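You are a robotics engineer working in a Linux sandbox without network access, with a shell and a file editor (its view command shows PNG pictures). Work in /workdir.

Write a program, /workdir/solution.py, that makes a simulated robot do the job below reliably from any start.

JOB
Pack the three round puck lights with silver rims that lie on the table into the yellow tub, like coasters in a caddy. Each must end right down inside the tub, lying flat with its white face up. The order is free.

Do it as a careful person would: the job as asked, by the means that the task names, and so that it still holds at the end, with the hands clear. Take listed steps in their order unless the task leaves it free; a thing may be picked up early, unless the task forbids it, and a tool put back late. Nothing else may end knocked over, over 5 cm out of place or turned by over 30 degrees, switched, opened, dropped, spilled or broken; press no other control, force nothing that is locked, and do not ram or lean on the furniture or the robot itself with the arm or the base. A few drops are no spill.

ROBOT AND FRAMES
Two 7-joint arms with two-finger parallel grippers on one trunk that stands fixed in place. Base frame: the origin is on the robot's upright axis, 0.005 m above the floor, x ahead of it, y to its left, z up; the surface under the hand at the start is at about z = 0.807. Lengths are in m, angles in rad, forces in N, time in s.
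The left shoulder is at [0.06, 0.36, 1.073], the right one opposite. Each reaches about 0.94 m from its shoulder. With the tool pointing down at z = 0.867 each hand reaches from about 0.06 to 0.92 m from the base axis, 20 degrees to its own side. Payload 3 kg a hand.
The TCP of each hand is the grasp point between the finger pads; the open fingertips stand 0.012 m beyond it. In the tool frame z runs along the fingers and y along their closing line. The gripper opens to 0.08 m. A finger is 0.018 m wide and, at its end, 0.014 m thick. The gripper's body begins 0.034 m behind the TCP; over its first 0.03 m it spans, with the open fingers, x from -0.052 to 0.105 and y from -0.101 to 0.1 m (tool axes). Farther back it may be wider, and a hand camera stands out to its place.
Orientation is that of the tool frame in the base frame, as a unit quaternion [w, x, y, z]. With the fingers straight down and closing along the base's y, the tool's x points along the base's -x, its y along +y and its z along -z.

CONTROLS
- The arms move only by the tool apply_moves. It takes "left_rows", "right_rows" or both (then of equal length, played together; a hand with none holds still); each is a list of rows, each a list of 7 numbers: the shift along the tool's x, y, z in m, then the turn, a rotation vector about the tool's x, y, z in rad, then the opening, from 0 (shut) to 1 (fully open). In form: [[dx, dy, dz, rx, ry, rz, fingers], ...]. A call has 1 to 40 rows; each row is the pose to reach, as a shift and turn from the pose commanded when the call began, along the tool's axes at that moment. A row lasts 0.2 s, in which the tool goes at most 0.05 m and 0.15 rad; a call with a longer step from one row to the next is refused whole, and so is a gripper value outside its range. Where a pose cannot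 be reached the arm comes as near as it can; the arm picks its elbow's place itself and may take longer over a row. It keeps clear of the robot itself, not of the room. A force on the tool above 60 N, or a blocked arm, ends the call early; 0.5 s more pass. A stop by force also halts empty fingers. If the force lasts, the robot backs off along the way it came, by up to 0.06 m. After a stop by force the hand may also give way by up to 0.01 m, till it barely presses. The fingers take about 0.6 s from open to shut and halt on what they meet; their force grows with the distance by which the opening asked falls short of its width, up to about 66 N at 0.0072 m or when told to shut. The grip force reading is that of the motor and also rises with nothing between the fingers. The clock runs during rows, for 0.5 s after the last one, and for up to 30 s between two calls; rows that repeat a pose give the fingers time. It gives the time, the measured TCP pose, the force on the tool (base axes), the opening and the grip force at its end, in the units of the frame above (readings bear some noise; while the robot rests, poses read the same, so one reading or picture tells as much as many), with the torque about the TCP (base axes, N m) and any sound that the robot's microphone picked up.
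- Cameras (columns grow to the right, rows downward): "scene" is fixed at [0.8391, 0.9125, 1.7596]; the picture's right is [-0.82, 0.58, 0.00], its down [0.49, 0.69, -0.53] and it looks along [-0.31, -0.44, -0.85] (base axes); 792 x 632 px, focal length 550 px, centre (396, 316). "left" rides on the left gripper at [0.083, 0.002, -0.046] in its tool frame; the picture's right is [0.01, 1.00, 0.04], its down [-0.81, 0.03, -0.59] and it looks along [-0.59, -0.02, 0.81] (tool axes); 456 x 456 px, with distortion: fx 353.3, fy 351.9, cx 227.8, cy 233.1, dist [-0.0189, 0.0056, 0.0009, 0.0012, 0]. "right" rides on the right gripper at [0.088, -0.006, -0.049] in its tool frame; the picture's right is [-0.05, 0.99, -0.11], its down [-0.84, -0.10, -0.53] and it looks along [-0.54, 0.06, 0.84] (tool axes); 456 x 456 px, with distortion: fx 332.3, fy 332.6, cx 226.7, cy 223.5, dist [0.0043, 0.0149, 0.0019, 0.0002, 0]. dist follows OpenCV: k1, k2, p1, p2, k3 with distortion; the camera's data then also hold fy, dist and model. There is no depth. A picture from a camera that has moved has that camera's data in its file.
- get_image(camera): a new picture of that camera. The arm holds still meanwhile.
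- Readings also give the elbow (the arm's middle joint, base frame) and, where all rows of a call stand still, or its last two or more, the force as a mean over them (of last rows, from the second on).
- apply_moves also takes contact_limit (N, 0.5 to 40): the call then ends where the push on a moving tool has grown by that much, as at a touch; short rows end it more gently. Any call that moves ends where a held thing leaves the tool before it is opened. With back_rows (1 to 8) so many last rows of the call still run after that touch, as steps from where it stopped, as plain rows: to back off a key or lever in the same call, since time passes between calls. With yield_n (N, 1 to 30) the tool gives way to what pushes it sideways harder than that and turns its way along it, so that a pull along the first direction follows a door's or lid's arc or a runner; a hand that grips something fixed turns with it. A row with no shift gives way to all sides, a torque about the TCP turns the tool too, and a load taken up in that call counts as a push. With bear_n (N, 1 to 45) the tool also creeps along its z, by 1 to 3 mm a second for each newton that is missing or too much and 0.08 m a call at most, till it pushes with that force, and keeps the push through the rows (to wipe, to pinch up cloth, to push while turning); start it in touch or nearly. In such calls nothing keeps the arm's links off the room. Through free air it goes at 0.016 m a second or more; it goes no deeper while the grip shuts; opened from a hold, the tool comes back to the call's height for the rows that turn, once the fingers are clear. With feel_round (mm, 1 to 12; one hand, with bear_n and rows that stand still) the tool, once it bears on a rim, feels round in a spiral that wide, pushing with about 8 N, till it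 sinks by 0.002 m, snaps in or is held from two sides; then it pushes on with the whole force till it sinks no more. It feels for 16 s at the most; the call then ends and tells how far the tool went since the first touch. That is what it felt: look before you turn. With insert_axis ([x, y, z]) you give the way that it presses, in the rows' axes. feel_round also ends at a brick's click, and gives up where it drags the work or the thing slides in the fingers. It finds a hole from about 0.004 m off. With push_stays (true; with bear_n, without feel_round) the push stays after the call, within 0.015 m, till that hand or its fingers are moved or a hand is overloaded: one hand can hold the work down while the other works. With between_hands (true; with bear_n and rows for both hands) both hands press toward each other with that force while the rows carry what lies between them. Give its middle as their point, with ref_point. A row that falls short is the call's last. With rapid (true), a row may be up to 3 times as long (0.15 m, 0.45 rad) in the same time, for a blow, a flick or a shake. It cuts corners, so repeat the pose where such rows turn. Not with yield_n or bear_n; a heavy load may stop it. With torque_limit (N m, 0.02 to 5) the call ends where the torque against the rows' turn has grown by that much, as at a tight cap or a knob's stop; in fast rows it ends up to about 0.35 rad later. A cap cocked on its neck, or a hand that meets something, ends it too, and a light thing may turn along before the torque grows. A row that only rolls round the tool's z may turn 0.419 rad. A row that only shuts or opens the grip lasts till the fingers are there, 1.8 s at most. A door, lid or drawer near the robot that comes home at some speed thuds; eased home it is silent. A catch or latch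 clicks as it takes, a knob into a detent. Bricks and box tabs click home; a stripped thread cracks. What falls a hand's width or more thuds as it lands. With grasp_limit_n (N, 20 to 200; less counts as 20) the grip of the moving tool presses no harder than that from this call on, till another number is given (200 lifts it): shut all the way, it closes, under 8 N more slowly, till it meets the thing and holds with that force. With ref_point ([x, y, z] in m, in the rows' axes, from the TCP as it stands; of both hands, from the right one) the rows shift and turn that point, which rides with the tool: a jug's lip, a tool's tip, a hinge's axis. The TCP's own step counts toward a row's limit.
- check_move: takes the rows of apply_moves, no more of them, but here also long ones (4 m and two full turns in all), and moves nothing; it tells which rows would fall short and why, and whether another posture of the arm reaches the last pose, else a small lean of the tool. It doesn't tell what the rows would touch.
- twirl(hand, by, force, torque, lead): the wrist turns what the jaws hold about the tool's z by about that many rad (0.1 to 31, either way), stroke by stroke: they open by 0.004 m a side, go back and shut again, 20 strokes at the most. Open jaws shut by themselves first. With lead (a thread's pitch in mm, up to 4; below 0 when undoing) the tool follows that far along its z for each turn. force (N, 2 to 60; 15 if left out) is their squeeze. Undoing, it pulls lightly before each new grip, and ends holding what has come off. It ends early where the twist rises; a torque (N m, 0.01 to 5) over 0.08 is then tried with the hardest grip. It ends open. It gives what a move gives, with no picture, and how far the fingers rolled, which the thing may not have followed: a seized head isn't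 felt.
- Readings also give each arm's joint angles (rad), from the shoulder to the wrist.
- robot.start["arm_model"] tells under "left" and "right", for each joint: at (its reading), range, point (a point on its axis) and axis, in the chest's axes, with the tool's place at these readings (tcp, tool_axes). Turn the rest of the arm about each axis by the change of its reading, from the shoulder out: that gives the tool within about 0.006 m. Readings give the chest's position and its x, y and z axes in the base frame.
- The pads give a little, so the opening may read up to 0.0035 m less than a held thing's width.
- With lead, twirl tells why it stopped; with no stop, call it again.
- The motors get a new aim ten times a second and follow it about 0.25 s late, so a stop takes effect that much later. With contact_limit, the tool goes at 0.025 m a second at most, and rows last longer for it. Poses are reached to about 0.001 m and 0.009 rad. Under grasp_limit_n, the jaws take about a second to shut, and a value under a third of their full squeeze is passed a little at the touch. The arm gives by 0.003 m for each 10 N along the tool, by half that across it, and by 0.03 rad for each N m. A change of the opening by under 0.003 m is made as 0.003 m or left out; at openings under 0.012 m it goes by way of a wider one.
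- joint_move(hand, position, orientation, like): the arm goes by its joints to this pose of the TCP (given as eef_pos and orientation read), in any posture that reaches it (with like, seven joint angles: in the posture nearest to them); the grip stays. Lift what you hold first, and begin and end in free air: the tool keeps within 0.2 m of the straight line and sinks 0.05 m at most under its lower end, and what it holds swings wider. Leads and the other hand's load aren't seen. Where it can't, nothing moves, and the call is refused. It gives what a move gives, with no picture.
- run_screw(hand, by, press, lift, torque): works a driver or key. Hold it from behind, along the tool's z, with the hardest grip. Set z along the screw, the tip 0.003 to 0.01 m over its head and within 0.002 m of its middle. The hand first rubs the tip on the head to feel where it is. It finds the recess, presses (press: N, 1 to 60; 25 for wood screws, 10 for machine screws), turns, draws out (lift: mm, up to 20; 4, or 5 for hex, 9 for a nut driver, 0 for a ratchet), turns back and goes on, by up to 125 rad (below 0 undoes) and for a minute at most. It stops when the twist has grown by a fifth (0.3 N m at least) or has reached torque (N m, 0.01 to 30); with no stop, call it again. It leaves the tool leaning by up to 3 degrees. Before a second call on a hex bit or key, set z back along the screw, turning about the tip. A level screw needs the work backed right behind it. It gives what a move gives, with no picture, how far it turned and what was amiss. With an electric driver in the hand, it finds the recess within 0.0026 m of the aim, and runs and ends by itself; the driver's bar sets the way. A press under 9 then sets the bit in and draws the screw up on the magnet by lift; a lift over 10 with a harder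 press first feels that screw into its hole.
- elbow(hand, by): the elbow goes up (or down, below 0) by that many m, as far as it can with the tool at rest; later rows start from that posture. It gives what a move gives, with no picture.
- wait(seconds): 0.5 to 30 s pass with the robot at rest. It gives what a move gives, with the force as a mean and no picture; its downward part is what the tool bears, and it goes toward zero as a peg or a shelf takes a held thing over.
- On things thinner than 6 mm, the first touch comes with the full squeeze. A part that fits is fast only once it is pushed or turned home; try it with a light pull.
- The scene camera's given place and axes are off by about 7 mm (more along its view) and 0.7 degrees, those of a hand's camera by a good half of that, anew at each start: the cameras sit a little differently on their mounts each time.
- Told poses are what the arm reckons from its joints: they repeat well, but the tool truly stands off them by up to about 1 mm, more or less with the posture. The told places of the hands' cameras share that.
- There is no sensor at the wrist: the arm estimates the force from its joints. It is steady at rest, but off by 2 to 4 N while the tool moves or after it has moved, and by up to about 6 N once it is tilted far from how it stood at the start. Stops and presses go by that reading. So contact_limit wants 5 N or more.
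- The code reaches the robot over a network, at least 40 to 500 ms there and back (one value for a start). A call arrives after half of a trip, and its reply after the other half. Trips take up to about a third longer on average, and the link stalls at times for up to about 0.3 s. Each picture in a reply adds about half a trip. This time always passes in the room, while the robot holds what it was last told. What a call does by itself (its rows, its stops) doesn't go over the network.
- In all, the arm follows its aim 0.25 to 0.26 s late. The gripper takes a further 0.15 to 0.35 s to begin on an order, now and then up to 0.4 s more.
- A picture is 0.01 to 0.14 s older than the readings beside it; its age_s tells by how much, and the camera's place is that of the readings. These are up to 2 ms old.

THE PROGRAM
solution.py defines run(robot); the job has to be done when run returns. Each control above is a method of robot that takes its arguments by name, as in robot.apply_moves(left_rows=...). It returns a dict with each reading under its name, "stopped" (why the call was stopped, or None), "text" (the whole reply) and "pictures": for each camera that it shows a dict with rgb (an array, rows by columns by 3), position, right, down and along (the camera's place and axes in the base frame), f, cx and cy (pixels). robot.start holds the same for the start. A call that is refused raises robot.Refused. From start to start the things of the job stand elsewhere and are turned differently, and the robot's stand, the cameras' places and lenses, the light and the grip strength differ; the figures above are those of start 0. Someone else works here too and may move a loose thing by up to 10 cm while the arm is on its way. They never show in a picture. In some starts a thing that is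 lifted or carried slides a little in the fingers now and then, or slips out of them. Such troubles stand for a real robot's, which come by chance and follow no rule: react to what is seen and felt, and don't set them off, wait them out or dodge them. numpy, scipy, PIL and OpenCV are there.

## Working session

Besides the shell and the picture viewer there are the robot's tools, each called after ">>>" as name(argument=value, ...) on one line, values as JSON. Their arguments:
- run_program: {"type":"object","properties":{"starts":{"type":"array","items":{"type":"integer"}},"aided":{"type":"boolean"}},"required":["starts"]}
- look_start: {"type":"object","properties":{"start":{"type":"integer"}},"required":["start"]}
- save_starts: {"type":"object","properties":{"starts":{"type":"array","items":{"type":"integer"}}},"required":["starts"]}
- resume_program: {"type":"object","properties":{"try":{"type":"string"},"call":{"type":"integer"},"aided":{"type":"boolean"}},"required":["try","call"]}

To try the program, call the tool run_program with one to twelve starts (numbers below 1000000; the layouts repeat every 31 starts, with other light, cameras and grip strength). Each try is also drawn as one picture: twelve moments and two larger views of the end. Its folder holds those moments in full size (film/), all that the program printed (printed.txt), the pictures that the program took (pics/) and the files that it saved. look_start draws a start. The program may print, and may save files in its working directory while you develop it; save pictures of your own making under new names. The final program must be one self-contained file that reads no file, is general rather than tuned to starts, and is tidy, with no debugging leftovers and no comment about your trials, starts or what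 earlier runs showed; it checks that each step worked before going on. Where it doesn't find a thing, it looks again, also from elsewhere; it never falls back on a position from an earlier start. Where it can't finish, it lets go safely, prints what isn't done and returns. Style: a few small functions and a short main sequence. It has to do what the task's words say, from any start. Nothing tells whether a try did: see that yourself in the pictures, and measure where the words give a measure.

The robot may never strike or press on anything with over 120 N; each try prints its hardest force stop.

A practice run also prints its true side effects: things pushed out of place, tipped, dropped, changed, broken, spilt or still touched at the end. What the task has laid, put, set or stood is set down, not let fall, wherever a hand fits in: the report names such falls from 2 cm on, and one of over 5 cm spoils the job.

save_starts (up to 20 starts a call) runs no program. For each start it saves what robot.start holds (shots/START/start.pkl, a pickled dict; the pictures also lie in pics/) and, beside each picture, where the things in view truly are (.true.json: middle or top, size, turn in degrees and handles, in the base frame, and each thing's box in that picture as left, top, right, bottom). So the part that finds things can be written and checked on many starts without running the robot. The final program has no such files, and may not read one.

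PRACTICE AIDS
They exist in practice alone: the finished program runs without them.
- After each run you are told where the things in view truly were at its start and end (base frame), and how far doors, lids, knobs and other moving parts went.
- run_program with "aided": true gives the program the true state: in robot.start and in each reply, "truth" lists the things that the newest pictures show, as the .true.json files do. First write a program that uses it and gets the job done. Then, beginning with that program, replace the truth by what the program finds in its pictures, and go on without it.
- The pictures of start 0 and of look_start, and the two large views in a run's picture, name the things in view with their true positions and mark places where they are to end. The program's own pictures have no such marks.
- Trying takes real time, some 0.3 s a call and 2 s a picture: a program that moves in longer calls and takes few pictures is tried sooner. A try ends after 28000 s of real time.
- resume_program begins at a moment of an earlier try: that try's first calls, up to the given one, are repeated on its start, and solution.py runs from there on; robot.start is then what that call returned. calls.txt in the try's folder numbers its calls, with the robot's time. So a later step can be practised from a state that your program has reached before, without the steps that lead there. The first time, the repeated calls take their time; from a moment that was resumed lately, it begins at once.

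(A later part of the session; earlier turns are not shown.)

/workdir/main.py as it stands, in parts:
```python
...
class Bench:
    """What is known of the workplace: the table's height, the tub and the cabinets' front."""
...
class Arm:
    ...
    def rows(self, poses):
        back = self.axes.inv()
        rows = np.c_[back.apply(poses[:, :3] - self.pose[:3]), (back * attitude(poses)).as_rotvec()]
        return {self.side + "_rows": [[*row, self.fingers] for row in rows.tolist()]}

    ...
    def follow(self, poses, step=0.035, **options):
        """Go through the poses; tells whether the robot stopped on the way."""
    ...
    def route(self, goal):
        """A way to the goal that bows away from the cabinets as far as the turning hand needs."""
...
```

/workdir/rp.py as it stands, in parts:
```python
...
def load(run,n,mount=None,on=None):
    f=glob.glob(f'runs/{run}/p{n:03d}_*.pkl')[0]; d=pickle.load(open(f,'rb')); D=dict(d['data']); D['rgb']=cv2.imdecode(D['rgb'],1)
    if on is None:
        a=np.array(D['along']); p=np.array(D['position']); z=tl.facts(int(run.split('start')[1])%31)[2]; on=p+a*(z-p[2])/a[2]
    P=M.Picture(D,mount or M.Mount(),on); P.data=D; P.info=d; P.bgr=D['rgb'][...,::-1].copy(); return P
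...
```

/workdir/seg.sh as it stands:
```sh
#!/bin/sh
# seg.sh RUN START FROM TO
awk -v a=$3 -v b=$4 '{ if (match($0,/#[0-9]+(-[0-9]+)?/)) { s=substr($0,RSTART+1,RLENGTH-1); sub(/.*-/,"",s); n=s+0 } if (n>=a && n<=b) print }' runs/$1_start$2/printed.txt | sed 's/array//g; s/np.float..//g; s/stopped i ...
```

>>> run_program(starts=[23,24,62,64,65,67,68,70,74,78,81,82], aided=true)

```text
start 23: the program ran to its end; ended at 838 s after 545 calls; force stops 0; side effects: none; picture: runs/032_start23/film.png
truly, at the start (base frame, m): puck light middle [0.424, -0.071, 0.945], turned 84.0 degrees; spare pot top [0.263, 0.183, 0.942], turned 109.0 degrees; puck light middle [0.394, 0.299, 0.945], turned 32.0 degrees; puck light middle [0.613, 0.662, 0.945], turned 27.0 degrees; puck lights drawer middle [0.776, 0.106, 1.222], slid to 0.0279 (shut 0.0, open 0.153); cabinet knob middle [0.531, 0.511, 0.953], turned -104.0 degrees; cabinet knob middle [0.563, 0.361, 0.953], turned -96.0 degrees; bar pull middle [0.546, 0.088, 0.943], turned -32.0 degrees; cabinet knob middle [0.58, 0.488, 0.953], turned -109.0 degrees; switches drawer middle [0.803, 0.108, 1.138], slid to 0.0 (shut 0.0, open 0.153); cabinet knob middle [0.603, 0.433, 0.953], turned -55.0 degrees; bar pull middle [0.763, 0.318, 1.207], turned -84.0 degrees; long pulls drawer middle [0.758, 0.317, 1.222], slid to 0.0279 (shut 0.0, open 0.153); yellow tub middle [0.263, 0.183, 0.973], turned 109.0 degrees; bar pull middle [0.665, 0.139, 0.943], turned -87.0 degrees; cabinet knob middle [0.587, 0.59, 0.953], turned -47.0 degrees
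truly, at the end (base frame, m): puck light middle [0.248, 0.178, 0.974], turned 91.0 degrees; sixteenth concealed hinge arm middle [0.257, 0.815, 0.948], turned to -0.0 degrees (shut 0.0, open 95.0); twelfth concealed hinge arm middle [0.342, 0.822, 0.948], turned to -0.0 degrees (shut 0.0, open 95.0); cabinet knob middle [0.531, 0.511, 0.953], turned -104.0 degrees; concealed hinge middle [0.258, 0.873, 0.946], turned -92.0 degrees; eighth concealed hinge arm middle [0.418, 0.829, 0.948], turned to -0.0 degrees (shut 0.0, open 95.0); concealed hinge middle [0.338, 0.88, 0.946], turned -86.0 degrees
truly, parts that move: puck lights drawer slides from 0 (shut) to 153 (open) mm: 27.9 at the start, 27.9 to 27.9 on the way, 27.9 at the end; switches drawer slides from 0 (shut) to 153 (open) mm: 0 at the start, 0 to 0 on the way, 0 at the end; long pulls drawer slides from 0 (shut) to 153 (open) mm: 27.9 at the start, 27.9 to 27.9 on the way, 27.9 at the end; blue parts cabinet ninth drawer slides from 0 (shut) to 153 (open) mm: 0 at the start, 0 to 0 on the way, 0 at the end; corner blocks drawer slides from 0 (shut) to 153 (open) mm: 0 at the start, 0 to 0 on the way, 0 at the end; eighth concealed hinge arm turns from 0 (shut) to 95 (open) degrees: -0 at the start, -0 to -0 on the way, -0 at the end; sixteenth concealed hinge arm turns from 0 (shut) to 95 (open) degrees: -0 at the start, -0 to -0 on the way, -0 at the end; twelfth concealed hinge arm turns from 0 (shut) to 95 (open) degrees: -0 at the start, -0 to -0 on the way, -0 at the end

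start 24: the program ran to its end; ended at 1702 s after 1083 calls; force stops 0; side effects: puck on the floor; picture: runs/032_start24/film.png
truly, at the start (base frame, m): puck light middle [0.435, -0.019, 0.818], turned 59.0 degrees; puck light middle [0.627, 0.163, 0.818], turned -121.0 degrees; puck light middle [0.828, 0.358, 0.818], turned 129.0 degrees; bar pull middle [0.573, -0.16, 0.817], turned -81.0 degrees; puck lights drawer middle [0.75, -0.316, 1.06], slid to 0.0264 (shut 0.0, open 0.134); bar pull middle [0.483, -0.09, 0.817], turned -129.0 degrees; switches drawer middle [0.75, -0.316, 0.986], slid to 0.0259 (shut 0.0, open 0.134); yellow tub middle [0.5, 0.079, 0.846], turned -78.0 degrees; cabinet knob middle [0.702, 0.033, 0.824], turned -127.0 degrees; corner blocks drawer middle [0.871, -0.175, 0.986], slid to 0.0251 (shut 0.0, open 0.134); long pulls drawer middle [0.89, -0.192, 1.06], slid to 0.0 (shut 0.0, open 0.134); cabinet knob middle [0.656, 0.085, 0.824], turned -165.0 degrees; blue parts cabinet ninth drawer middle [0.77, -0.333, 0.913], slid to 0.0 (shut 0.0, open 0.134); driver bits drawer middle [0.89, -0.192, 0.913], slid to 0.0 (shut 0.0, open 0.134); cabinet knob middle [0.762, 0.102, 0.824], turned -149.0 degrees; black sticks drawer middle [0.87, -0.175, 0.839], slid to 0.0255 (shut 0.0, open 0.134)
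truly, at the end (base frame, m): puck light middle [0.506, 0.084, 0.835], turned 51.0 degrees; foam packing block middle [0.429, -0.362, 0.831]
truly, parts that move: puck lights drawer slides from 0 (shut) to 134 (open) mm: 26.4 at the start, 26.4 to 26.4 on the way, 26.4 at the end; switches drawer slides from 0 (shut) to 134 (open) mm: 25.9 at the start, 25.9 to 25.9 on the way, 25.9 at the end; corner blocks drawer slides from 0 (shut) to 134 (open) mm: 25.1 at the start, 25.1 to 25.1 on the way, 25.1 at the end; long pulls drawer slides from 0 (shut) to 134 (open) mm: 0 at the start, 0 to 0 on the way, 0 at the end; blue parts cabinet ninth drawer slides from 0 (shut) to 134 (open) mm: 0 at the start, 0 to 0 on the way, 0 at the end; driver bits drawer slides from 0 (shut) to 134 (open) mm: 0 at the start, 0 to 0 on the way, 0 at the end; black sticks drawer slides from 0 (shut) to 134 (open) mm: 25.5 at the start, 25.5 to 25.5 on the way, 25.5 at the end; label printer power button slides from 0 (shut) to 2 (open) mm: -0 at the start, -0 to -0 on the way, -0 at the end

start 62: the program ran to its end; ended at 1213 s after 829 calls; force stops 0; side effects: none; picture: runs/032_start62/film.png
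truly, at the start (base frame, m): puck light middle [0.666, 0.176, 0.813], turned 43.0 degrees; spare pot top [0.391, 0.327, 0.811], turned 3.0 degrees; puck light middle [0.495, 0.743, 0.813], turned -57.0 degrees; puck light middle [0.612, 0.918, 0.813], turned -5.0 degrees; bar pull middle [0.76, 0.496, 1.039], turned -83.0 degrees; long pulls drawer middle [0.756, 0.495, 1.052], slid to 0.0253 (shut 0.0, open 0.132); foam packing block middle [0.584, 0.052, 0.825]; yellow tub middle [0.391, 0.327, 0.841], turned 3.0 degrees; label printer power button middle [0.753, 0.064, 0.884], slid to -0.0 (shut 0.0, open 0.002); corner blocks drawer middle [0.755, 0.495, 0.979], slid to 0.0258 (shut 0.0, open 0.132); corner block middle [0.756, 0.533, 0.97], turned -86.0 degrees; cabinet knob middle [0.607, 0.541, 0.819], turned -110.0 degrees; puck lights drawer middle [0.798, 0.315, 1.052], slid to 0.0 (shut 0.0, open 0.132); switches drawer middle [0.772, 0.312, 0.979], slid to 0.0259 (shut 0.0, open 0.132); spare light switch middle [0.777, 0.313, 0.974], turned -85.0 degrees; bar pull middle [0.629, 0.334, 0.823], turned -85.0 degrees
truly, at the end (base frame, m): puck light middle [0.481, 0.161, 0.813], turned 3.0 degrees; spare pot top [0.39, 0.324, 0.811], turned 2.0 degrees; puck light middle [0.39, 0.319, 0.817], turned -81.0 degrees; puck light middle [0.517, 0.436, 0.813], turned 159.0 degrees; yellow tub middle [0.39, 0.324, 0.841], turned 2.0 degrees
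truly, parts that move: long pulls drawer slides from 0 (shut) to 132 (open) mm: 25.3 at the start, 25.3 to 25.3 on the way, 25.3 at the end; label printer power button slides from 0 (shut) to 2 (open) mm: -0 at the start, -0 to -0 on the way, -0 at the end; corner blocks drawer slides from 0 (shut) to 132 (open) mm: 25.8 at the start, 25.8 to 25.8 on the way, 25.8 at the end; puck lights drawer slides from 0 (shut) to 132 (open) mm: 0 at the start, 0 to 0 on the way, 0 at the end; switches drawer slides from 0 (shut) to 132 (open) mm: 25.9 at the start, 25.9 to 25.9 on the way, 25.9 at the end; blue parts cabinet ninth drawer slides from 0 (shut) to 132 (open) mm: 0 at the start, 0 to 0 on the way, 0 at the end; twelfth concealed hinge arm turns from 0 (shut) to 95 (open) degrees: -0 at the start, -0 to -0 on the way, -0 at the end; sixteenth concealed hinge arm turns from 0 (shut) to 95 (open) degrees: -0 at the start, -0 to -0 on the way, -0 at the end

start 64: the program ran to its end; ended at 370 s after 251 calls; force stops 0; side effects: none; picture: runs/032_start64/film.png
truly, at the start (base frame, m): puck light middle [0.419, 0.11, 0.936], turned 126.0 degrees; spare pot top [0.378, 0.423, 0.933], turned 42.0 degrees; puck light middle [0.431, 0.592, 0.936], turned 78.0 degrees; puck light middle [0.463, 0.843, 0.936], turned -59.0 degrees; foam packing block middle [0.605, -0.058, 0.95]; yellow tub middle [0.378, 0.423, 0.965], turned 42.0 degrees; bar pull middle [0.551, 0.286, 0.934], turned -72.0 degrees; label printer power button middle [0.797, -0.065, 1.017], slid to -0.0 (shut 0.0, open 0.002); cabinet knob middle [0.535, 0.598, 0.942], turned -122.0 degrees; bar pull middle [0.662, 0.251, 0.946], turned -99.0 degrees; cabinet knob middle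 [0.576, 0.502, 0.942], turned -46.0 degrees; bar pull middle [0.809, 0.424, 1.194], turned -90.0 degrees; cabinet knob middle [0.635, 0.513, 0.942], turned -66.0 degrees; switches drawer middle [0.851, 0.215, 1.126], slid to 0.0283 (shut 0.0, open 0.151); puck lights drawer middle [0.879, 0.214, 1.209], slid to 0.0 (shut 0.0, open 0.151)
truly, at the end (base frame, m): puck light middle [0.373, 0.428, 0.953], turned -179.0 degrees; spare pot top [0.375, 0.423, 0.933], turned 42.0 degrees; puck light middle [0.377, 0.418, 0.94], turned 60.0 degrees; puck light middle [0.373, 0.432, 0.966], turned -57.0 degrees; yellow tub middle [0.375, 0.423, 0.965], turned 42.0 degrees; cabinet knob middle [0.535, 0.598, 0.942], turned -122.0 degrees
truly, parts that move: label printer power button slides from 0 (shut) to 2 (open) mm: -0 at the start, -0 to -0 on the way, -0 at the end; switches drawer slides from 0 (shut) to 151 (open) mm: 28.3 at the start, 28.3 to 28.3 on the way, 28.3 at the end; puck lights drawer slides from 0 (shut) to 151 (open) mm: 0 at the start, 0 to 0 on the way, 0 at the end; long pulls drawer slides from 0 (shut) to 151 (open) mm: 28.4 at the start, 28.4 to 28.4 on the way, 28.4 at the end; sixteenth concealed hinge arm turns from 0 (shut) to 95 (open) degrees: -0 at the start, -0 to -0 on the way, -0 at the end; twelfth concealed hinge arm turns from 0 (shut) to 95 (open) degrees: -0 at the start, -0 to -0 on the way, -0 at the end; eighth concealed hinge arm turns from 0 (shut) to 95 (open) degrees: -0 at the start, -0 to -0 on the way, -0 at the end; covers drawer slides from 0 (shut) to 151 (open) mm: 25.9 at the start, 25.9 to 25.9 on the way, 25.9 at the end

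start 65: the program ran to its end; ended at 757 s after 571 calls; force stops 1, the hardest at 60 N; side effects: none; picture: runs/032_start65/film.png
truly, at the start (base frame, m): puck light middle [0.429, -0.056, 0.819], turned -165.0 degrees; puck light middle [0.744, -0.061, 0.819], turned 36.0 degrees; puck light middle [0.92, 0.231, 0.819], turned -49.0 degrees; spare light switch middle [0.729, -0.292, 0.98], turned -133.0 degrees; puck lights drawer middle [0.773, -0.333, 1.06], slid to 0.0 (shut 0.0, open 0.134); switches drawer middle [0.754, -0.316, 0.986], slid to 0.0258 (shut 0.0, open 0.134); spare light switch middle [0.757, -0.318, 0.98], turned -132.0 degrees; spare light switch middle [0.785, -0.345, 0.98], turned -132.0 degrees; bar pull middle [0.611, -0.206, 0.829], turned -158.0 degrees; blue parts cabinet ninth drawer middle [0.773, -0.333, 0.913], slid to 0.0 (shut 0.0, open 0.134); bar pull middle [0.523, -0.154, 0.817], turned -152.0 degrees; long pulls drawer middle [0.897, -0.197, 1.06], slid to 0.0 (shut 0.0, open 0.134); yellow tub middle [0.503, 0.06, 0.847], turned 168.0 degrees; foam packing block middle [0.431, -0.351, 0.831]; cabinet knob middle [0.71, 0.087, 0.825], turned -153.0 degrees; corner blocks drawer middle [0.897, -0.197, 0.986], slid to 0.0 (shut 0.0, open 0.134)
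truly, at the end (base frame, m): spare pot top [0.504, 0.059, 0.816], turned 168.0 degrees; puck light middle [0.512, 0.062, 0.848], turned -139.0 degrees; puck light middle [0.499, 0.053, 0.835], turned -52.0 degrees; foam packing block middle [0.431, -0.351, 0.831]
truly, parts that move: puck lights drawer slides from 0 (shut) to 134 (open) mm: 0 at the start, 0 to 0 on the way, 0 at the end; switches drawer slides from 0 (shut) to 134 (open) mm: 25.8 at the start, 25.8 to 25.8 on the way, 25.8 at the end; blue parts cabinet ninth drawer slides from 0 (shut) to 134 (open) mm: 0 at the start, 0 to 0 on the way, 0 at the end; long pulls drawer slides from 0 (shut) to 134 (open) mm: 0 at the start, 0 to 0 on the way, 0 at the end; corner blocks drawer slides from 0 (shut) to 134 (open) mm: 0 at the start, 0 to 0 on the way, 0 at the end; blue parts cabinet twelfth drawer slides from 0 (shut) to 134 (open) mm: 0 at the start, 0 to 0 on the way, 0 at the end; label printer power button slides from 0 (shut) to 2 (open) mm: -0 at the start, -0 to -0 on the way, -0 at the end; sixteenth concealed hinge arm turns from 0 (shut) to 95 (open) degrees: -0 at the start, -0 to -0 on the way, -0 at the end

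start 67: the program ran to its end; ended at 444 s after 251 calls; force stops 0; side effects: none; picture: runs/032_start67/film.png
truly, at the start (base frame, m): puck light middle [0.39, 0.24, 0.937], turned 37.0 degrees; spare pot top [0.571, 0.155, 0.935], turned -144.0 degrees; puck light middle [0.346, 0.713, 0.937], turned 90.0 degrees; puck light middle [0.413, 0.587, 0.937], turned -96.0 degrees; yellow tub middle [0.571, 0.155, 0.967], turned -144.0 degrees; foam packing block middle [0.595, -0.095, 0.952]; bar pull middle [0.677, 0.246, 0.936], turned -101.0 degrees; bar pull middle [0.729, 0.223, 0.95], turned -92.0 degrees; puck lights drawer middle [0.873, 0.18, 1.214], slid to 0.0 (shut 0.0, open 0.153); switches drawer middle [0.873, 0.18, 1.13], slid to -0.0 (shut 0.0, open 0.153); blue parts cabinet ninth drawer middle [0.873, 0.18, 1.045], slid to 0.0 (shut 0.0, open 0.153)
truly, at the end (base frame, m): puck light middle [0.573, 0.161, 0.941], turned 52.0 degrees; spare pot top [0.571, 0.156, 0.935], turned -145.0 degrees; puck light middle [0.569, 0.149, 0.968], turned 55.0 degrees; puck light middle [0.568, 0.149, 0.955], turned -121.0 degrees
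truly, parts that move: puck lights drawer slides from 0 (shut) to 153 (open) mm: 0 at the start, 0 to 0 on the way, 0 at the end; switches drawer slides from 0 (shut) to 153 (open) mm: -0 at the start, -0 to -0 on the way, -0 at the end; blue parts cabinet ninth drawer slides from 0 (shut) to 153 (open) mm: 0 at the start, 0 to 0 on the way, 0 at the end; long pulls drawer slides from 0 (shut) to 153 (open) mm: 0 at the start, 0 to 0 on the way, 0 at the end; driver bits drawer slides from 0 (shut) to 153 (open) mm: 28.8 at the start, 28.8 to 28.8 on the way, 28.8 at the end; label printer power button slides from 0 (shut) to 2 (open) mm: -0 at the start, -0 to -0 on the way, -0 at the end; blue parts cabinet twelfth drawer slides from 0 (shut) to 153 (open) mm: 0 at the start, 0 to 0 on the way, 0 at the end; corner blocks drawer slides from 0 (shut) to 153 (open) mm: 0 at the start, 0 to 0 on the way, 0 at the end

start 68: the program ran to its end; ended at 459 s after 251 calls; force stops 0; side effects: none; picture: runs/032_start68/film.png
truly, at the start (base frame, m): puck light middle [0.466, 0.259, 0.828], turned -9.0 degrees; spare pot top [0.518, 0.505, 0.825], turned 155.0 degrees; puck light middle [0.381, 0.638, 0.828], turned 51.0 degrees; puck light middle [0.478, 0.719, 0.828], turned -134.0 degrees; foam packing block middle [0.619, 0.062, 0.84]; yellow tub middle [0.518, 0.505, 0.855], turned 155.0 degrees; label printer power button middle [0.788, 0.073, 0.899], slid to -0.0 (shut 0.0, open 0.002); switches drawer middle [0.809, 0.324, 0.995], slid to 0.0251 (shut 0.0, open 0.133); puck lights drawer middle [0.834, 0.326, 1.068], slid to 0.0 (shut 0.0, open 0.133); bar pull middle [0.675, 0.301, 0.826], turned -80.0 degrees; label printer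 middle [0.866, 0.113, 0.882], turned -85.0 degrees; long pulls drawer middle [0.792, 0.507, 1.068], slid to 0.025 (shut 0.0, open 0.133); cabinet knob middle [0.642, 0.544, 0.834], turned -88.0 degrees
truly, at the end (base frame, m): puck light middle [0.519, 0.501, 0.844], turned 33.0 degrees; spare pot top [0.519, 0.507, 0.825], turned 154.0 degrees; puck light middle [0.518, 0.512, 0.856], turned -145.0 degrees; yellow tub middle [0.519, 0.507, 0.855], turned 154.0 degrees
truly, parts that move: label printer power button slides from 0 (shut) to 2 (open) mm: -0 at the start, -0 to -0 on the way, -0 at the end; switches drawer slides from 0 (shut) to 133 (open) mm: 25.1 at the start, 25.1 to 25.1 on the way, 25.1 at the end; puck lights drawer slides from 0 (shut) to 133 (open) mm: 0 at the start, 0 to 0 on the way, 0 at the end; long pulls drawer slides from 0 (shut) to 133 (open) mm: 25 at the start, 25 to 25 on the way, 25 at the end; corner blocks drawer slides from 0 (shut) to 133 (open) mm: 0 at the start, 0 to 0 on the way, 0 at the end; hinge plates drawer slides from 0 (shut) to 133 (open) mm: -0 at the start, -0 to -0 on the way, -0 at the end; driver bits drawer slides from 0 (shut) to 133 (open) mm: 0 at the start, 0 to 0 on the way, 0 at the end; short pulls drawer slides from 0 (shut) to 133 (open) mm: 0 at the start, 0 to 0 on the way, 0 at the end

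start 70: the program ran to its end; ended at 565 s after 399 calls; force stops 0; side effects: none; picture: runs/032_start70/film.png
truly, at the start (base frame, m): puck light middle [0.586, -0.018, 0.86], turned -76.0 degrees; spare pot top [0.446, 0.41, 0.858], turned -84.0 degrees; puck light middle [0.341, 0.305, 0.86], turned -60.0 degrees; puck light middle [0.65, 0.659, 0.86], turned -167.0 degrees; yellow tub middle [0.446, 0.41, 0.889], turned -84.0 degrees; cabinet knob middle [0.546, 0.468, 0.867], turned -42.0 degrees; cabinet knob middle [0.589, 0.461, 0.867], turned -92.0 degrees; bar pull middle [0.497, 0.161, 0.858], turned -92.0 degrees; puck lights drawer middle [0.806, 0.092, 1.111], slid to 0.0 (shut 0.0, open 0.139); bar pull middle [0.629, 0.106, 0.87], turned -146.0 degrees; cabinet knob middle [0.618, 0.431, 0.867], turned -109.0 degrees; cabinet knob middle [0.608, 0.366, 0.867], turned -139.0 degrees; foam packing block middle [0.544, -0.148, 0.873]; cabinet knob middle [0.612, 0.516, 0.867], turned -139.0 degrees; switches drawer middle [0.806, 0.092, 1.035], slid to 0.0 (shut 0.0, open 0.139); label printer power button middle [0.72, -0.162, 0.934], slid to -0.0 (shut 0.0, open 0.002)
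truly, at the end (base frame, m): puck light middle [0.443, 0.432, 0.864], turned -70.0 degrees; spare pot top [0.444, 0.428, 0.858], turned -86.0 degrees; puck light middle [0.445, 0.433, 0.89], turned -32.0 degrees; puck light middle [0.45, 0.425, 0.877], turned -178.0 degrees; yellow tub middle [0.444, 0.428, 0.889], turned -86.0 degrees; sixteenth concealed hinge arm middle [0.403, 0.796, 0.862], turned to -0.0 degrees (shut 0.0, open 95.0); concealed hinge middle [0.411, 0.842, 0.86], turned -99.0 degrees; cabinet knob middle [0.546, 0.468, 0.867], turned -42.0 degrees; twelfth concealed hinge arm middle [0.48, 0.792, 0.862], turned to -0.0 degrees (shut 0.0, open 95.0)
truly, parts that move: puck lights drawer slides from 0 (shut) to 139 (open) mm: 0 at the start, 0 to 0 on the way, 0 at the end; switches drawer slides from 0 (shut) to 139 (open) mm: 0 at the start, 0 to 0 on the way, 0 at the end; label printer power button slides from 0 (shut) to 2 (open) mm: -0 at the start, -0 to -0 on the way, -0 at the end; blue parts cabinet ninth drawer slides from 0 (shut) to 139 (open) mm: 0 at the start, 0 to 0 on the way, 0 at the end; sixteenth concealed hinge arm turns from 0 (shut) to 95 (open) degrees: -0 at the start, -0 to -0 on the way, -0 at the end; corner blocks drawer slides from 0 (shut) to 139 (open) mm: 25.9 at the start, 25.9 to 25.9 on the way, 25.9 at the end; long pulls drawer slides from 0 (shut) to 139 (open) mm: 0 at the start, 0 to 0 on the way, 0 at the end; twelfth concealed hinge arm turns from 0 (shut) to 95 (open) degrees: -0 at the start, -0 to -0 on the way, -0 at the end

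start 74: the program ran to its end; ended at 572 s after 383 calls; force stops 0; side effects: none; picture: runs/032_start74/film.png
truly, at the start (base frame, m): puck light middle [0.519, -0.758, 0.838], turned 64.0 degrees; puck light middle [0.468, -0.133, 0.838], turned -171.0 degrees; puck light middle [0.696, 0.031, 0.838], turned -9.0 degrees; sixteenth concealed hinge arm middle [0.413, 0.004, 0.841], turned to -0.0 degrees (shut 0.0, open 95.0); concealed hinge middle [0.407, 0.055, 0.839], turned -83.0 degrees; yellow tub middle [0.525, -0.467, 0.863], turned 154.0 degrees; fifteenth concealed hinge arm middle [0.47, 0.106, 0.841], turned to -0.0 degrees (shut 0.0, open 95.0); twelfth concealed hinge arm middle [0.558, -0.026, 0.841], turned to -0.0 degrees (shut 0.0, open 95.0); concealed hinge middle [0.46, 0.157, 0.839], turned -79.0 degrees; concealed hinge middle [0.569, 0.024, 0.839], turned -102.0 degrees; eleventh concealed hinge arm middle [0.539, 0.114, 0.841], turned to -0.0 degrees (shut 0.0, open 95.0); cabinet knob middle [0.601, -0.087, 0.844], turned -66.0 degrees; fourteenth concealed hinge arm middle [0.451, 0.212, 0.841], turned to -0.0 degrees (shut 0.0, open 95.0); concealed hinge middle [0.53, 0.164, 0.839], turned -79.0 degrees; eighth concealed hinge arm middle [0.636, 0.017, 0.841], turned to -0.0 degrees (shut 0.0, open 95.0); concealed hinge middle [0.622, 0.067, 0.839], turned -74.0 degrees
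truly, at the end (base frame, m): puck light middle [0.531, -0.452, 0.841], turned 174.0 degrees; puck light middle [0.528, -0.462, 0.864], turned -27.0 degrees; yellow tub middle [0.527, -0.456, 0.863], turned 154.0 degrees; thirteenth concealed hinge arm middle [0.44, 0.319, 0.841], turned to -0.0 degrees (shut 0.0, open 95.0)
truly, parts that move: sixteenth concealed hinge arm turns from 0 (shut) to 95 (open) degrees: -0 at the start, -0 to -0 on the way, -0 at the end; fifteenth concealed hinge arm turns from 0 (shut) to 95 (open) degrees: -0 at the start, -0 to -0 on the way, -0 at the end; twelfth concealed hinge arm turns from 0 (shut) to 95 (open) degrees: -0 at the start, -0 to -0 on the way, -0 at the end; eleventh concealed hinge arm turns from 0 (shut) to 95 (open) degrees: -0 at the start, -0 to -0 on the way, -0 at the end; fourteenth concealed hinge arm turns from 0 (shut) to 95 (open) degrees: -0 at the start, -0 to -0 on the way, -0 at the end; eighth concealed hinge arm turns from 0 (shut) to 95 (open) degrees: -0 at the start, -0 to -0 on the way, -0 at the end; thirteenth concealed hinge arm turns from 0 (shut) to 95 (open) degrees: -0 at the start, -0 to -0 on the way, -0 at the end; long pulls drawer slides from 0 (shut) to 134 (open) mm: 25.3 at the start, 25.3 to 25.3 on the way, 25.3 at the end

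start 78: the program ran to its end; ended at 551 s after 427 calls; force stops 0; side effects: none; picture: runs/032_start78/film.png
truly, at the start (base frame, m): puck light middle [0.476, -0.024, 0.935], turned 55.0 degrees; puck light middle [0.664, 0.45, 0.935], turned -171.0 degrees; puck light middle [0.584, 0.701, 0.935], turned -2.0 degrees; cabinet knob middle [0.514, 0.581, 0.943], turned -73.0 degrees; cabinet knob middle [0.49, 0.48, 0.943], turned -136.0 degrees; foam packing block middle [0.577, -0.04, 0.95]; bar pull middle [0.479, 0.166, 0.947], turned -132.0 degrees; bar pull middle [0.616, 0.123, 0.934], turned -104.0 degrees; cabinet knob middle [0.592, 0.521, 0.943], turned -102.0 degrees; cabinet knob middle [0.515, 0.402, 0.943], turned -106.0 degrees; yellow tub middle [0.444, 0.331, 0.966], turned -127.0 degrees; cabinet knob middle [0.582, 0.436, 0.943], turned -89.0 degrees; puck lights drawer middle [0.828, 0.227, 1.208], slid to 0.0273 (shut 0.0, open 0.151); label printer power button middle [0.769, -0.051, 1.016], slid to -0.0 (shut 0.0, open 0.002); switches drawer middle [0.856, 0.226, 1.125], slid to 0.0 (shut 0.0, open 0.151)
truly, at the end (base frame, m): puck light middle [0.446, 0.331, 0.967], turned 107.0 degrees; spare pot top [0.443, 0.331, 0.933], turned -127.0 degrees; puck light middle [0.443, 0.339, 0.953], turned -165.0 degrees; puck light middle [0.442, 0.329, 0.94], turned -13.0 degrees; cabinet knob middle [0.49, 0.48, 0.943], turned -136.0 degrees; cabinet knob middle [0.514, 0.581, 0.943], turned -73.0 degrees; yellow tub middle [0.443, 0.331, 0.966], turned -127.0 degrees; cabinet knob middle [0.515, 0.402, 0.943], turned -106.0 degrees
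truly, parts that move: puck lights drawer slides from 0 (shut) to 151 (open) mm: 27.3 at the start, 27.3 to 27.3 on the way, 27.3 at the end; label printer power button slides from 0 (shut) to 2 (open) mm: -0 at the start, -0 to -0 on the way, -0 at the end; switches drawer slides from 0 (shut) to 151 (open) mm: 0 at the start, 0 to 0 on the way, 0 at the end; corner blocks drawer slides from 0 (shut) to 151 (open) mm: -0 at the start, -0 to -0 on the way, -0 at the end; long pulls drawer slides from 0 (shut) to 151 (open) mm: 0 at the start, 0 to 0 on the way, 0 at the end; blue parts cabinet ninth drawer slides from 0 (shut) to 151 (open) mm: 0 at the start, 0 to 0 on the way, 0 at the end; driver bits drawer slides from 0 (shut) to 151 (open) mm: 0 at the start, 0 to 0 on the way, 0 at the end; blue parts cabinet twelfth drawer slides from 0 (shut) to 151 (open) mm: 0 at the start, 0 to 0 on the way, 0 at the end

start 81: the program ran to its end; ended at 775 s after 568 calls; force stops 0; side effects: none; picture: runs/032_start81/film.png
truly, at the start (base frame, m): puck light middle [0.349, 0.016, 0.956], turned 101.0 degrees; spare pot top [0.409, 0.409, 0.954], turned 14.0 degrees; puck light middle [0.279, 0.66, 0.956], turned -111.0 degrees; puck light middle [0.492, 0.863, 0.956], turned -114.0 degrees; foam packing block middle [0.553, -0.013, 0.971]; yellow tub middle [0.409, 0.409, 0.987], turned 14.0 degrees; label printer power button middle [0.75, -0.015, 1.039], slid to -0.0 (shut 0.0, open 0.002); bar pull middle [0.55, 0.212, 0.969], turned -102.0 degrees; bar pull middle [0.439, 0.225, 0.969], turned -98.0 degrees; cabinet knob middle [0.525, 0.548, 0.964], turned -81.0 degrees; cabinet knob middle [0.566, 0.532, 0.964], turned -71.0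 degrees; cabinet knob middle [0.448, 0.641, 0.964], turned -33.0 degrees; puck lights drawer middle [0.797, 0.273, 1.236], slid to 0.0291 (shut 0.0, open 0.155); long pulls drawer middle [0.822, 0.488, 1.236], slid to 0.0 (shut 0.0, open 0.155); label printer middle [0.843, 0.024, 1.019], turned -89.0 degrees; cabinet knob middle [0.548, 0.65, 0.964], turned -95.0 degrees
truly, at the end (base frame, m): puck light middle [0.409, 0.411, 0.988], turned -150.0 degrees; spare pot top [0.411, 0.405, 0.954], turned 13.0 degrees; puck light middle [0.414, 0.399, 0.974], turned -151.0 degrees; puck light middle [0.411, 0.401, 0.961], turned -156.0 degrees; yellow tub middle [0.411, 0.405, 0.987], turned 13.0 degrees; cabinet knob middle [0.448, 0.641, 0.964], turned -33.0 degrees; cabinet knob middle [0.492, 0.705, 0.964], turned -47.0 degrees; cabinet knob middle [0.525, 0.548, 0.964], turned -81.0 degrees; cabinet knob middle [0.548, 0.65, 0.964], turned -95.0 degrees
truly, parts that move: label printer power button slides from 0 (shut) to 2 (open) mm: -0 at the start, -0 to -0 on the way, -0 at the end; puck lights drawer slides from 0 (shut) to 155 (open) mm: 29.1 at the start, 29.1 to 29.1 on the way, 29.1 at the end; long pulls drawer slides from 0 (shut) to 155 (open) mm: 0 at the start, 0 to 0 on the way, 0 at the end; switches drawer slides from 0 (shut) to 155 (open) mm: -0 at the start, -0 to -0 on the way, -0 at the end; corner blocks drawer slides from 0 (shut) to 155 (open) mm: -0 at the start, -0 to -0 on the way, -0 at the end; driver bits drawer slides from 0 (shut) to 155 (open) mm: 0 at the start, 0 to 0 on the way, 0 at the end; black sticks drawer slides from 0 (shut) to 155 (open) mm: -0 at the start, -0 to -0 on the way, -0 at the end; blue parts cabinet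 twelfth drawer slides from 0 (shut) to 155 (open) mm: 28 at the start, 28 to 28 on the way, 28 at the end

start 82: the program ran to its end; ended at 474 s after 324 calls; force stops 1, the hardest at 60 N; side effects: none; picture: runs/032_start82/film.png
truly, at the start (base frame, m): puck light middle [0.382, 0.271, 0.913], turned 150.0 degrees; spare pot top [0.408, 0.412, 0.911], turned 104.0 degrees; puck light middle [0.546, 0.741, 0.913], turned -179.0 degrees; puck light middle [0.397, 0.694, 0.913], turned -12.0 degrees; yellow tub middle [0.408, 0.412, 0.941], turned 104.0 degrees; cabinet knob middle [0.492, 0.551, 0.92], turned -80.0 degrees; cabinet knob middle [0.559, 0.46, 0.92], turned -94.0 degrees; cabinet knob middle [0.554, 0.554, 0.92], turned -93.0 degrees; cabinet knob middle [0.515, 0.622, 0.92], turned -124.0 degrees; bar pull middle [0.478, 0.265, 0.912], turned -128.0 degrees; foam packing block middle [0.578, -0.08, 0.927]; cabinet knob middle [0.575, 0.661, 0.92], turned -105.0 degrees; bar pull middle [0.559, 0.224, 0.912], turned -110.0 degrees; label printer power button middle [0.765, -0.106, 0.992], slid to -0.0 (shut 0.0, open 0.002); puck lights drawer middle [0.874, 0.157, 1.181], slid to -0.0 (shut 0.0, open 0.148); switches drawer middle [0.874, 0.157, 1.099], slid to 0.0 (shut 0.0, open 0.148)
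truly, at the end (base frame, m): spare pot top [0.411, 0.402, 0.911], turned 104.0 degrees; puck light middle [0.409, 0.398, 0.943], turned 136.0 degrees; puck light middle [0.41, 0.407, 0.93], turned -12.0 degrees; yellow tub middle [0.411, 0.402, 0.941], turned 104.0 degrees; cabinet knob middle [0.492, 0.551, 0.92], turned -80.0 degrees; cabinet knob middle [0.515, 0.622, 0.92], turned -124.0 degrees; cabinet knob middle [0.554, 0.554, 0.92], turned -93.0 degrees; cabinet knob middle [0.559, 0.46, 0.92], turned -94.0 degrees; cabinet knob middle [0.575, 0.661, 0.92], turned -105.0 degrees
truly, parts that move: label printer power button slides from 0 (shut) to 2 (open) mm: -0 at the start, -0 to -0 on the way, -0 at the end; puck lights drawer slides from 0 (shut) to 148 (open) mm: -0 at the start, -0 to -0 on the way, -0 at the end; switches drawer slides from 0 (shut) to 148 (open) mm: 0 at the start, 0 to 0 on the way, 0 at the end; driver bits drawer slides from 0 (shut) to 148 (open) mm: 27.2 at the start, 27.2 to 27.2 on the way, 27.2 at the end; corner blocks drawer slides from 0 (shut) to 148 (open) mm: -0 at the start, -0 to -0 on the way, -0 at the end; blue parts cabinet twelfth drawer slides from 0 (shut) to 148 (open) mm: 29.5 at the start, 29.5 to 29.5 on the way, 29.5 at the end; blue parts cabinet ninth drawer slides from 0 (shut) to 148 (open) mm: 0 at the start, 0 to 0 on the way, 0 at the end; sixteenth concealed hinge arm turns from 0 (shut) to 95 (open) degrees: -0 at the start, -0 to -0 on the way, -0 at the end
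```

```bash
cd /workdir && python3 story.py 032 | cut -c1-700
```

```text
== 032_start23 
 #33 n=0.0 free(14,12.6) pick(0.61,0.66,y19,l30) !pass_on#71 <the left hand finds no clear pose> 
 #85 n=0.0 rr st=2.0 !pick#121 <no puck is seen near [0.39 0.3  0.95]> 
 #132 n=0.0 rr st=inf free(17,0.9) pick(0.36,0.22,y162,l10) passed rr st=2.5 pick(0.44,0.26,y-61,l26) face(1.00 rolled 1 err[0,0]) LAID tub[-16,-3] 
 #275 n=1.2 free(34,12.2) pick(0.62,0.66,y17,l24) !pass_on#320 SLIP 
 #333 n=1.1 free(135,7.7) pick(0.49,0.36,y0,l0) passed rr st=3.1 pick(0.40,0.28,y-47,l26) face(1.00 rolled 2 err[0,-1]) LAID tub[-19,-3] 
 #448 n=2.1 rr st=0.7 pick(0.42,-0.07,y158,l26) face(1.00 rolled 3 err[0,-1]) LAID tub[-19,-3] 
 #543 n=3.1 cpu 23
== 032_start24 
 #31 n=0.0 ll st=inf free(26,2.3) pick(0.63,0.16,y-88,l0) passed ll st=1.2 pick(0.38,-0.16,y-168,l26) face(1.00 rolled 3 err[1,1]) LAID tub[1,1] 
 #150 n=1.0 ll st=3.5 free(24,2.4) pick(0.83,0.36,y20,l0) passed ll st=1.8 pick(0.78,0.28,y103,l26) face(1.00 rolled 2 err[0,0]) LAID tub[1,1] 
 #264 n=2.0 ll st=inf free(6,2.8) pick(0.43,-0.02,y-75,l0) passed ll st=inf free(18,3.7) pick(0.66,-0.04,y-43,l0) passed ll st=2.3 pick(0.76,0.34,y-111,l26) !stand_up#384 SLIP 
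 #395 n=2.0 ll st=3.8 free(50,2.2) pick(0.76,0.34,y-1,l0) passed ll st=1.3 !pick#484 <the left hand finds no clear pose> 
 #493 n=2.0 ll st=2.9 !pick#531 <the left hand finds no clear pose> 
 #540 n=2.0 ll st=4.4 free(19,2.7) pick(0.38,-0.16,y-78,l0) !pass_on#594 SLIP 
 #605 n=2.0 ll st=1.9 pick(0.32,-0.18,y25,l26) face(1.00 rolled 1 err[0,1]) !lay_in#659 SLIP !find_face#675 <no puck stands on edge> 
 #685 n=2.0 !find_face#746 <no puck stands on edge> 
 #755 n=2.0 !find_face#811 <no puck stands on edge> 
 #820 n=2.0 !find_face#905 <no puck stands on edge> 
 #914 n=2.0 !find_face#963 <no puck stands on edge> 
 #972 n=2.0 !find_face#1039 <no puck stands on edge> 
 #1049 n=2.0 Not done: 2 of 3 puck lights are seen to lie flat in the tub. cpu 46
== 032_start62 
 #36 n=0.0 ll st=1.5 pick(0.49,0.74,y131,l26) face(1.00 rolled 13 err[-1,0]) LAID tub[-1,-3] 
 #140 n=0.0 ll st=inf free(156,0.3) pick(0.61,0.92,y25,l29) passed ll st=0.1 pick(0.44,0.58,y130,l26) face(1.00 rolled 1 err[-2,0]) !lay_in#250 SLIP !find_face#267 <no puck stands on edge> 
 #281 n=1.2 <row 1 steps farther than a row can; nothing move> 
 #295 n=1.1 <row 1 steps farther than a row can; nothing move> 
 #309 n=1.1 <row 1 steps farther than a row can; nothing move> 
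 #323 n=1.1 <row 1 steps farther than a row can; nothing move> 
 #337 n=1.2 <row 1 steps farther than a row can; nothing move> 
 #351 n=1.1 <row 1 steps farther than a row can; nothing move> 
 #365 n=1.1 <row 1 steps farther than a row can; nothing move> 
 #379 n=1.1 <row 1 steps farther than a row can; nothing move> 
 #393 n=1.1 <row 1 steps farther than a row can; nothing move> 
 #407 n=0.0 <row 1 steps farther than a row can; nothing move> 
 #421 n=0.0 <row 1 steps farther than a row can; nothing move> 
 #435 n=1.1 <row 1 steps farther than a row can; nothing move> 
 #449 n=1.1 <row 1 steps farther than a row can; nothing move> 
 #463 n=1.1 <row 1 steps farther than a row can; nothing move> 
 #477 n=1.1 <row 1 steps farther than a row can; nothing move> 
 #491 n=1.1 <row 1 steps farther than a row can; nothing move> 
 #505 n=1.1 <row 1 steps farther than a row can; nothing move> 
 #519 n=1.1 <row 1 steps farther than a row can; nothing move> 
 #533 n=1.1 <row 1 steps farther than a row can; nothing move> 
 #547 n=1.1 <row 1 steps farther than a row can; nothing move> 
 #561 n=1.1 ll st=inf free(33,0.3) pick(0.66,0.18,y13,l30) passed ll st=1.8 pick(0.48,0.16,y-135,l26) !stand_up#645 SLIP 
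 #684 n=1.1 ll st=inf free(116,0.3) pick(0.41,0.43,y-68,l18) passed ll st=0.1 pick(0.42,0.50,y121,l26) face(1.00 rolled 1 err[1,-1]) !lay_in#792 SLIP !find_face#808 <no puck stands on edge> Not done: 1 of 3 puck lights are seen to lie flat in the tub. cpu 38
== 032_start64 
 #30 n=0.0 ll st=0.6 pick(0.43,0.59,y131,l26) face(1.00 rolled 4 err[-1,1]) LAID tub[1,-8] 
 #102 n=1.1 ll st=0.1 pick(0.42,0.11,y-134,l26) face(1.00 rolled 0 err[1,0]) LAID tub[-1,-3] 
 #173 n=2.0 ll st=2.1 pick(0.46,0.84,y-79,l26) face(1.00 rolled 2 err[0,1]) LAID tub[-3,0] 
 #250 n=2.9 cpu 10
== 032_start65 
 #31 n=0.0 ll st=inf free(14,2.2) pick(0.43,-0.06,y-78,l0) passed ll st=1.2 pick(0.40,-0.12,y-154,l26) face(1.00 rolled 4 err[1,0]) LAID tub[0,0] 
 #143 n=1.1 ll st=inf free(35,0.6) pick(0.92,0.23,y-8,l30) passed ll st=0.1 pick(0.78,0.28,y-116,l26) face(1.00 rolled 2 err[0,1]) LAID tub[0,-2] 
 #255 n=2.1 rr st=inf free(3,9.7) pick(0.74,-0.06,y-36,l0) !pass_on#306 SLIP 
 #318 n=2.1 rr st=2.7 !pick#348 <no puck is seen near [ 0.47 -0.14  0.83]> 
 #361 n=2.1 rr st=4.1 free(14,2.6) pick(0.47,-0.14,y-51,l0) passed rr st=2.7 !pick#443 <no puck is seen near [ 0.38 -0.16  0.82]> 
 #455 n=2.1 ll st=4.4 free(70,0.5) pick(0.41,-0.07,y-70,l0) passed ll st=0.1 pick(0.76,0.30,y-104,l25) face(1.00 rolled 5 err[0,0]) LAID tub[1,-1] 
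 #570 n=3.1 cpu 23
== 032_start67 
 #30 n=0.0 ll st=0.1 pick(0.39,0.24,y-119,l26) face(1.00 rolled 1 err[-1,-1]) LAID tub[0,1] 
 #103 n=1.1 ll st=0.3 pick(0.41,0.59,y-86,l26) face(1.00 rolled 3 err[0,-1]) LAID tub[0,1] 
 #176 n=2.0 ll st=0.3 pick(0.35,0.71,y-68,l26) face(0.99 rolled 0 err[0,0]) LAID tub[0,1] 
 #250 n=3.1 cpu 11
== 032_start68 
 #30 n=0.0 ll st=2.1 pick(0.38,0.64,y170,l26) face(1.00 rolled 2 err[2,0]) LAID tub[1,2] 
 #111 n=1.1 ll st=0.1 pick(0.47,0.26,y-113,l26) face(1.00 rolled 0 err[2,0]) LAID tub[1,2] 
 #180 n=2.1 ll st=0.1 pick(0.48,0.72,y140,l26) face(1.00 rolled 10 err[0,0]) LAID tub[1,2] 
 #250 n=3.1 cpu 10
== 032_start70 
 #30 n=0.0 ll st=inf free(61,0.5) pick(0.59,-0.02,y4,l0) passed ll st=1.3 pick(0.46,0.04,y-138,l26) face(1.00 rolled 1 err[0,0]) LAID tub[-1,18] 
 #139 n=1.1 ll st=inf free(71,0.3) pick(0.65,0.66,y16,l18) passed ll st=0.6 pick(0.44,0.60,y132,l26) face(1.00 rolled 0 err[-1,1]) LAID tub[-1,14] 
 #253 n=2.1 free(25,12.2) pick(0.34,0.30,y47,l0) passed ll st=inf free(60,0.5) pick(0.38,0.18,y11,l0) passed ll st=0.1 pick(0.42,0.02,y-143,l26) face(1.00 rolled 1 err[0,0]) LAID tub[-2,18] 
 #398 n=3.1 cpu 15
== 032_start74 
 #30 n=0.0 rr st=inf free(35,0.6) pick(0.69,0.03,y21,l0) passed rr st=1.5 !pick#108 <no puck is seen near [ 0.66 -0.74  0.84]> 
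 #119 n=0.0 rr st=2.1 pick(0.47,-0.13,y-90,l26) face(1.00 rolled 0 err[-1,2]) LAID tub[2,11] 
 #201 n=1.2 rr st=inf free(24,1.1) pick(0.52,-0.76,y-61,l0) passed rr st=0.4 pick(0.60,-0.78,y-117,l26) face(1.00 rolled 9 err[0,1]) LAID tub[2,11] 
 #313 n=2.1 rr st=0.1 pick(0.59,-0.68,y-141,l26) face(1.00 rolled 2 err[1,2]) LAID tub[2,11] 
 #382 n=3.2 cpu 17
== 032_start78 
 #31 n=0.0 ll st=inf free(30,0.4) pick(0.48,-0.02,y-32,l0) passed ll st=0.1 !pick#99 <no puck is seen near [0.42 0.06 0.94]> 
 #109 n=0.0 ll st=5.5 free(28,3.4) pick(0.35,0.08,y-45,l0) !pass_on#151 SLIP 
 #162 n=0.0 ll st=0.1 pick(0.58,0.70,y-77,l26) face(1.00 rolled 0 err[1,-1]) LAID tub[0,0] 
 #233 n=1.1 ll st=inf free(23,2.6) pick(0.66,0.45,y8,l0) passed ll st=1.5 pick(0.62,0.36,y-90,l26) face(1.00 rolled 4 err[1,-1]) LAID tub[0,0] 
 #339 n=2.0 ll st=1.6 pick(0.42,0.04,y-141,l26) face(1.00 rolled 0 err[0,0]) LAID tub[-1,0] 
 #426 n=2.9 cpu 17
== 032_start81 
 #31 n=0.0 ll st=2.2 pick(0.35,0.02,y29,l26) !stand_up#66 SLIP 
 #77 n=0.0 ll st=0.4 pick(0.49,0.86,y129,l26) face(1.00 rolled 7 err[1,0]) LAID tub[1,-3] 
 #148 n=1.0 ll st=1.8 pick(0.28,0.66,y-56,l26) !stand_up#184 SLIP 
 #196 n=1.0 ll st=3.6 free(157,0.3) pick(0.28,0.66,y53,l0) passed ll st=0.1 pick(0.34,0.62,y143,l26) face(1.00 rolled 0 err[1,0]) LAID tub[2,-5] 
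 #309 n=2.0 ll st=4.2 free(27,2.4) pick(0.34,0.01,y-51,l0) !pass_on#348 SLIP 
 #359 n=2.0 ll st=5.5 free(33,1.0) pick(0.34,0.01,y-50,l0) !pass_on#398 SLIP 
 #408 n=2.0 ll st=inf free(32,1.2) pick(0.34,0.01,y-51,l0) !pass_on#447 SLIP 
 #458 n=2.0 ll st=8.5 free(36,1.4) pick(0.34,0.01,y-51,l0) passed ll st=0.3 pick(0.42,0.04,y-161,l26) face(1.00 rolled 1 err[1,-1]) LAID tub[2,-4] 
 #567 n=3.0 cpu 22
== 032_start82 
 #31 n=0.0 ll st=inf free(75,0.6) pick(0.38,0.27,y-55,l0) passed ll st=0.1 pick(0.42,0.08,y61,l26) face(1.00 rolled 4 err[-1,0]) LAID tub[,3,-10] 
 #141 n=1.1 ll st=inf free(49,1.2) pick(0.40,0.69,y34,l0) passed ll st=0.3 pick(0.68,0.68,y-92,l26) face(1.00 rolled 4 err[1,-1]) LAID tub[3,-9] 
 #248 n=2.1 ll st=1.9 pick(0.55,0.74,y148,l26) face(1.00 rolled 5 err[0,-1]) LAID tub[,3,-10] 
 #323 n=3.0 cpu 13
```

```bash
cd /workdir && W=260 ./seg.sh 032 62 281 298 's/ F \[[^]]*\]//' | grep -v '> spot' | cut -c1-260; W=260 ./seg.sh 032 62 561 566 's/ F \[[^]]*\]//' | grep -v '> spot' | cut -c1-260; sed -n 282,292p runs/032_start62/calls.txt | cut -c1-250
```

```text
 > triangulate #281-281 ('tub', ([0.3905, 0.3236, 0.8786]), 0.0484, 'cost 1.0', ([ 0.0002, -0.005 , -0.0038, 0.0014, 0.0039, 0.0011])) | P[0.666,0.176,0.813] P[0.39,0.319,0.817] P[0.408,0.43,0.813]/180 T[0.39,0.324,0.841]
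 > count_packed #267-281 1.1500000000000004 | P[0.666,0.176,0.813] P[0.39,0.319,0.817] P[0.408,0.43,0.813]/180 T[0.39,0.324,0.841]
 #282 t=448.7 r [0.3617, 0.3381, 0.9682] op 0.0799 q [0.613, 1.061, 1.025, 1.089, -0.857, 1.391, -0.855] 
 #283 t=451.7 r [0.3491, 0.2488, 0.9865] op 0.0799 q [0.202, 1.567, 1.829, 1.555, -1.569, 1.826, -0.588] 
Setback: row 1 steps farther than a row can; nothing moved
 #284 t=452.8 r [0.3487, 0.249, 0.9864] op 0.0799 q [0.182, 1.477, 1.749, 1.555, -1.475, 1.747, -0.59] 
 #286 t=458.2 r [0.4008, 0.3241, 0.9697] op 0.0799 q [0.476, 1.346, 1.515, 1.126, -1.52, 1.639, 1.691] 
 #288 t=459.8 r [0.4005, 0.3244, 0.9698] op 0.0799 q [0.565, 1.051, 1.051, 1.145, -1.054, 1.389, 1.634] 
 #290 t=462.6 r [0.3974, 0.3439, 0.9778] op 0.0799 q [0.464, 1.129, 1.197, 1.187, -1.084, 1.265, 0.419] 
 #292 t=464.1 r [0.3976, 0.3439, 0.9782] op 0.0799 q [0.602, 0.925, 0.833, 1.216, -0.717, 1.107, 0.314] 
 #294 t=466.9 r [0.3625, 0.3381, 0.9673] op 0.0799 q [0.613, 1.068, 1.033, 1.086, -0.874, 1.398, -0.848] 
 > triangulate #295-295 ('tub', ([0.3906, 0.3235, 0.8778]), 0.0487, 'cost 0.4', ([ 0.0002, -0.0053, -0.0037, 0.0018, 0.0038, 0.0016])) | P[0.666,0.176,0.813] P[0.39,0.319,0.817] P[0.408,0.43,0.813]/180 T[0.39,0.324,0.841]
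 > count_packed #283-295 1.1000000000000003 | P[0.666,0.176,0.813] P[0.39,0.319,0.817] P[0.408,0.43,0.813]/180 T[0.39,0.324,0.841]
 #296 t=468.4 r [0.3625, 0.3382, 0.9674] op 0.0799 q [0.613, 1.068, 1.033, 1.086, -0.873, 1.398, -0.846] 
 #297 t=471.4 r [0.3491, 0.249, 0.985] op 0.0799 q [0.18, 1.443, 1.717, 1.553, -1.449, 1.721, -0.59] 
Setback: row 1 steps farther than a row can; nothing moved
 #298 t=472.4 r [0.3491, 0.249, 0.9842] op 0.0799 q [0.175, 1.419, 1.695, 1.557, -1.422, 1.698, -0.592] 
 > triangulate #561-561 ('tub', ([0.3907, 0.3232, 0.8737]), 0.0495, 'cost 0.2', ([-0. , -0.0071, -0.0035, 0.0035, 0.0036, 0.0065])) | P[0.666,0.176,0.813] P[0.39,0.319,0.817] P[0.408,0.43,0.813]/180 T[0.39,0.324,0.841]
 > count_packed #549-561 1.0500000000000003 | P[0.666,0.176,0.813] P[0.39,0.319,0.817] P[0.408,0.43,0.813]/180 T[0.39,0.324,0.841]
 #562 t=816.4 r [0.3721, 0.3388, 0.962] op 0.0799 q [0.654, 1.04, 0.923, 1.059, -0.775, 1.365, -0.901] 
 #563 t=821.6 r [0.3018, -0.136, 1.0597] op 0.0799 q [-1.1, 1.426, 2.171, 2.639, -0.974, 1.71, 0.981] 
 #564 t=825.5 r [0.2404, -0.5744, 1.1518] op 0.0799 q [-2.494, 1.599, 2.442, 2.508, -0.82, 2.072, 1.07] 
 #565 t=831.6 r [0.2399, -0.5741, 1.1517] op 0.0799 q [-0.876, -0.916, 0.002, 2.628, 0.003, 1.428, -0.003] 
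282 448.7 s elbow
283 451.7 s apply_moves
284 452.8 s elbow
285 452.9 s check_move
286 458.2 s apply_moves
287 458.3 s get_image
288 459.8 s elbow
289 459.9 s check_move
290 462.6 s apply_moves
291 462.7 s get_image
292 464.1 s elbow
```

```bash
cd /workdir && cat main.py > solution.py && cat >> solution.py <<'E'

np.set_printoptions(precision=3, suppress=True, linewidth=200)
import pickle,base64
def run(robot):
    import types
    st=dict(robot.start)
    print(st.keys())
    r=robot.get_image(camera='right'); 
    st['pictures']=dict(r['pictures'])
    if 'arm_model' not in st: st['arm_model']=MODEL
    class R:
        start=st; Refused=robot.Refused
        def __getattr__(s,k): return getattr(robot,k)
    bench=Bench(0.807); bench.front=0.72
    arm=Arm(R(),'right',bench)
    print(arm.pose, arm.reply['right_elbow'])
    way=arm.route(arm.home); print(way)
    print(robot.check_move(**arm.rows(way))['text'])
    for dx in (0.04,0.08,0.12):
        w=way.copy(); w[:-4,0]+=dx
        print(dx,robot.check_move(**arm.rows(w))['text'])
    try: arm.follow(way)
    except Setback as e: print(e)
    print(arm.reply['text'])
E
python3 - <<'E'
import pickle
s=pickle.load(open('/workdir/shots/62/start.pkl','rb'))
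open('/workdir/solution.py','a').write('\nMODEL=%r\n'%s['arm_model'])
E
```

```text
(no output)
```

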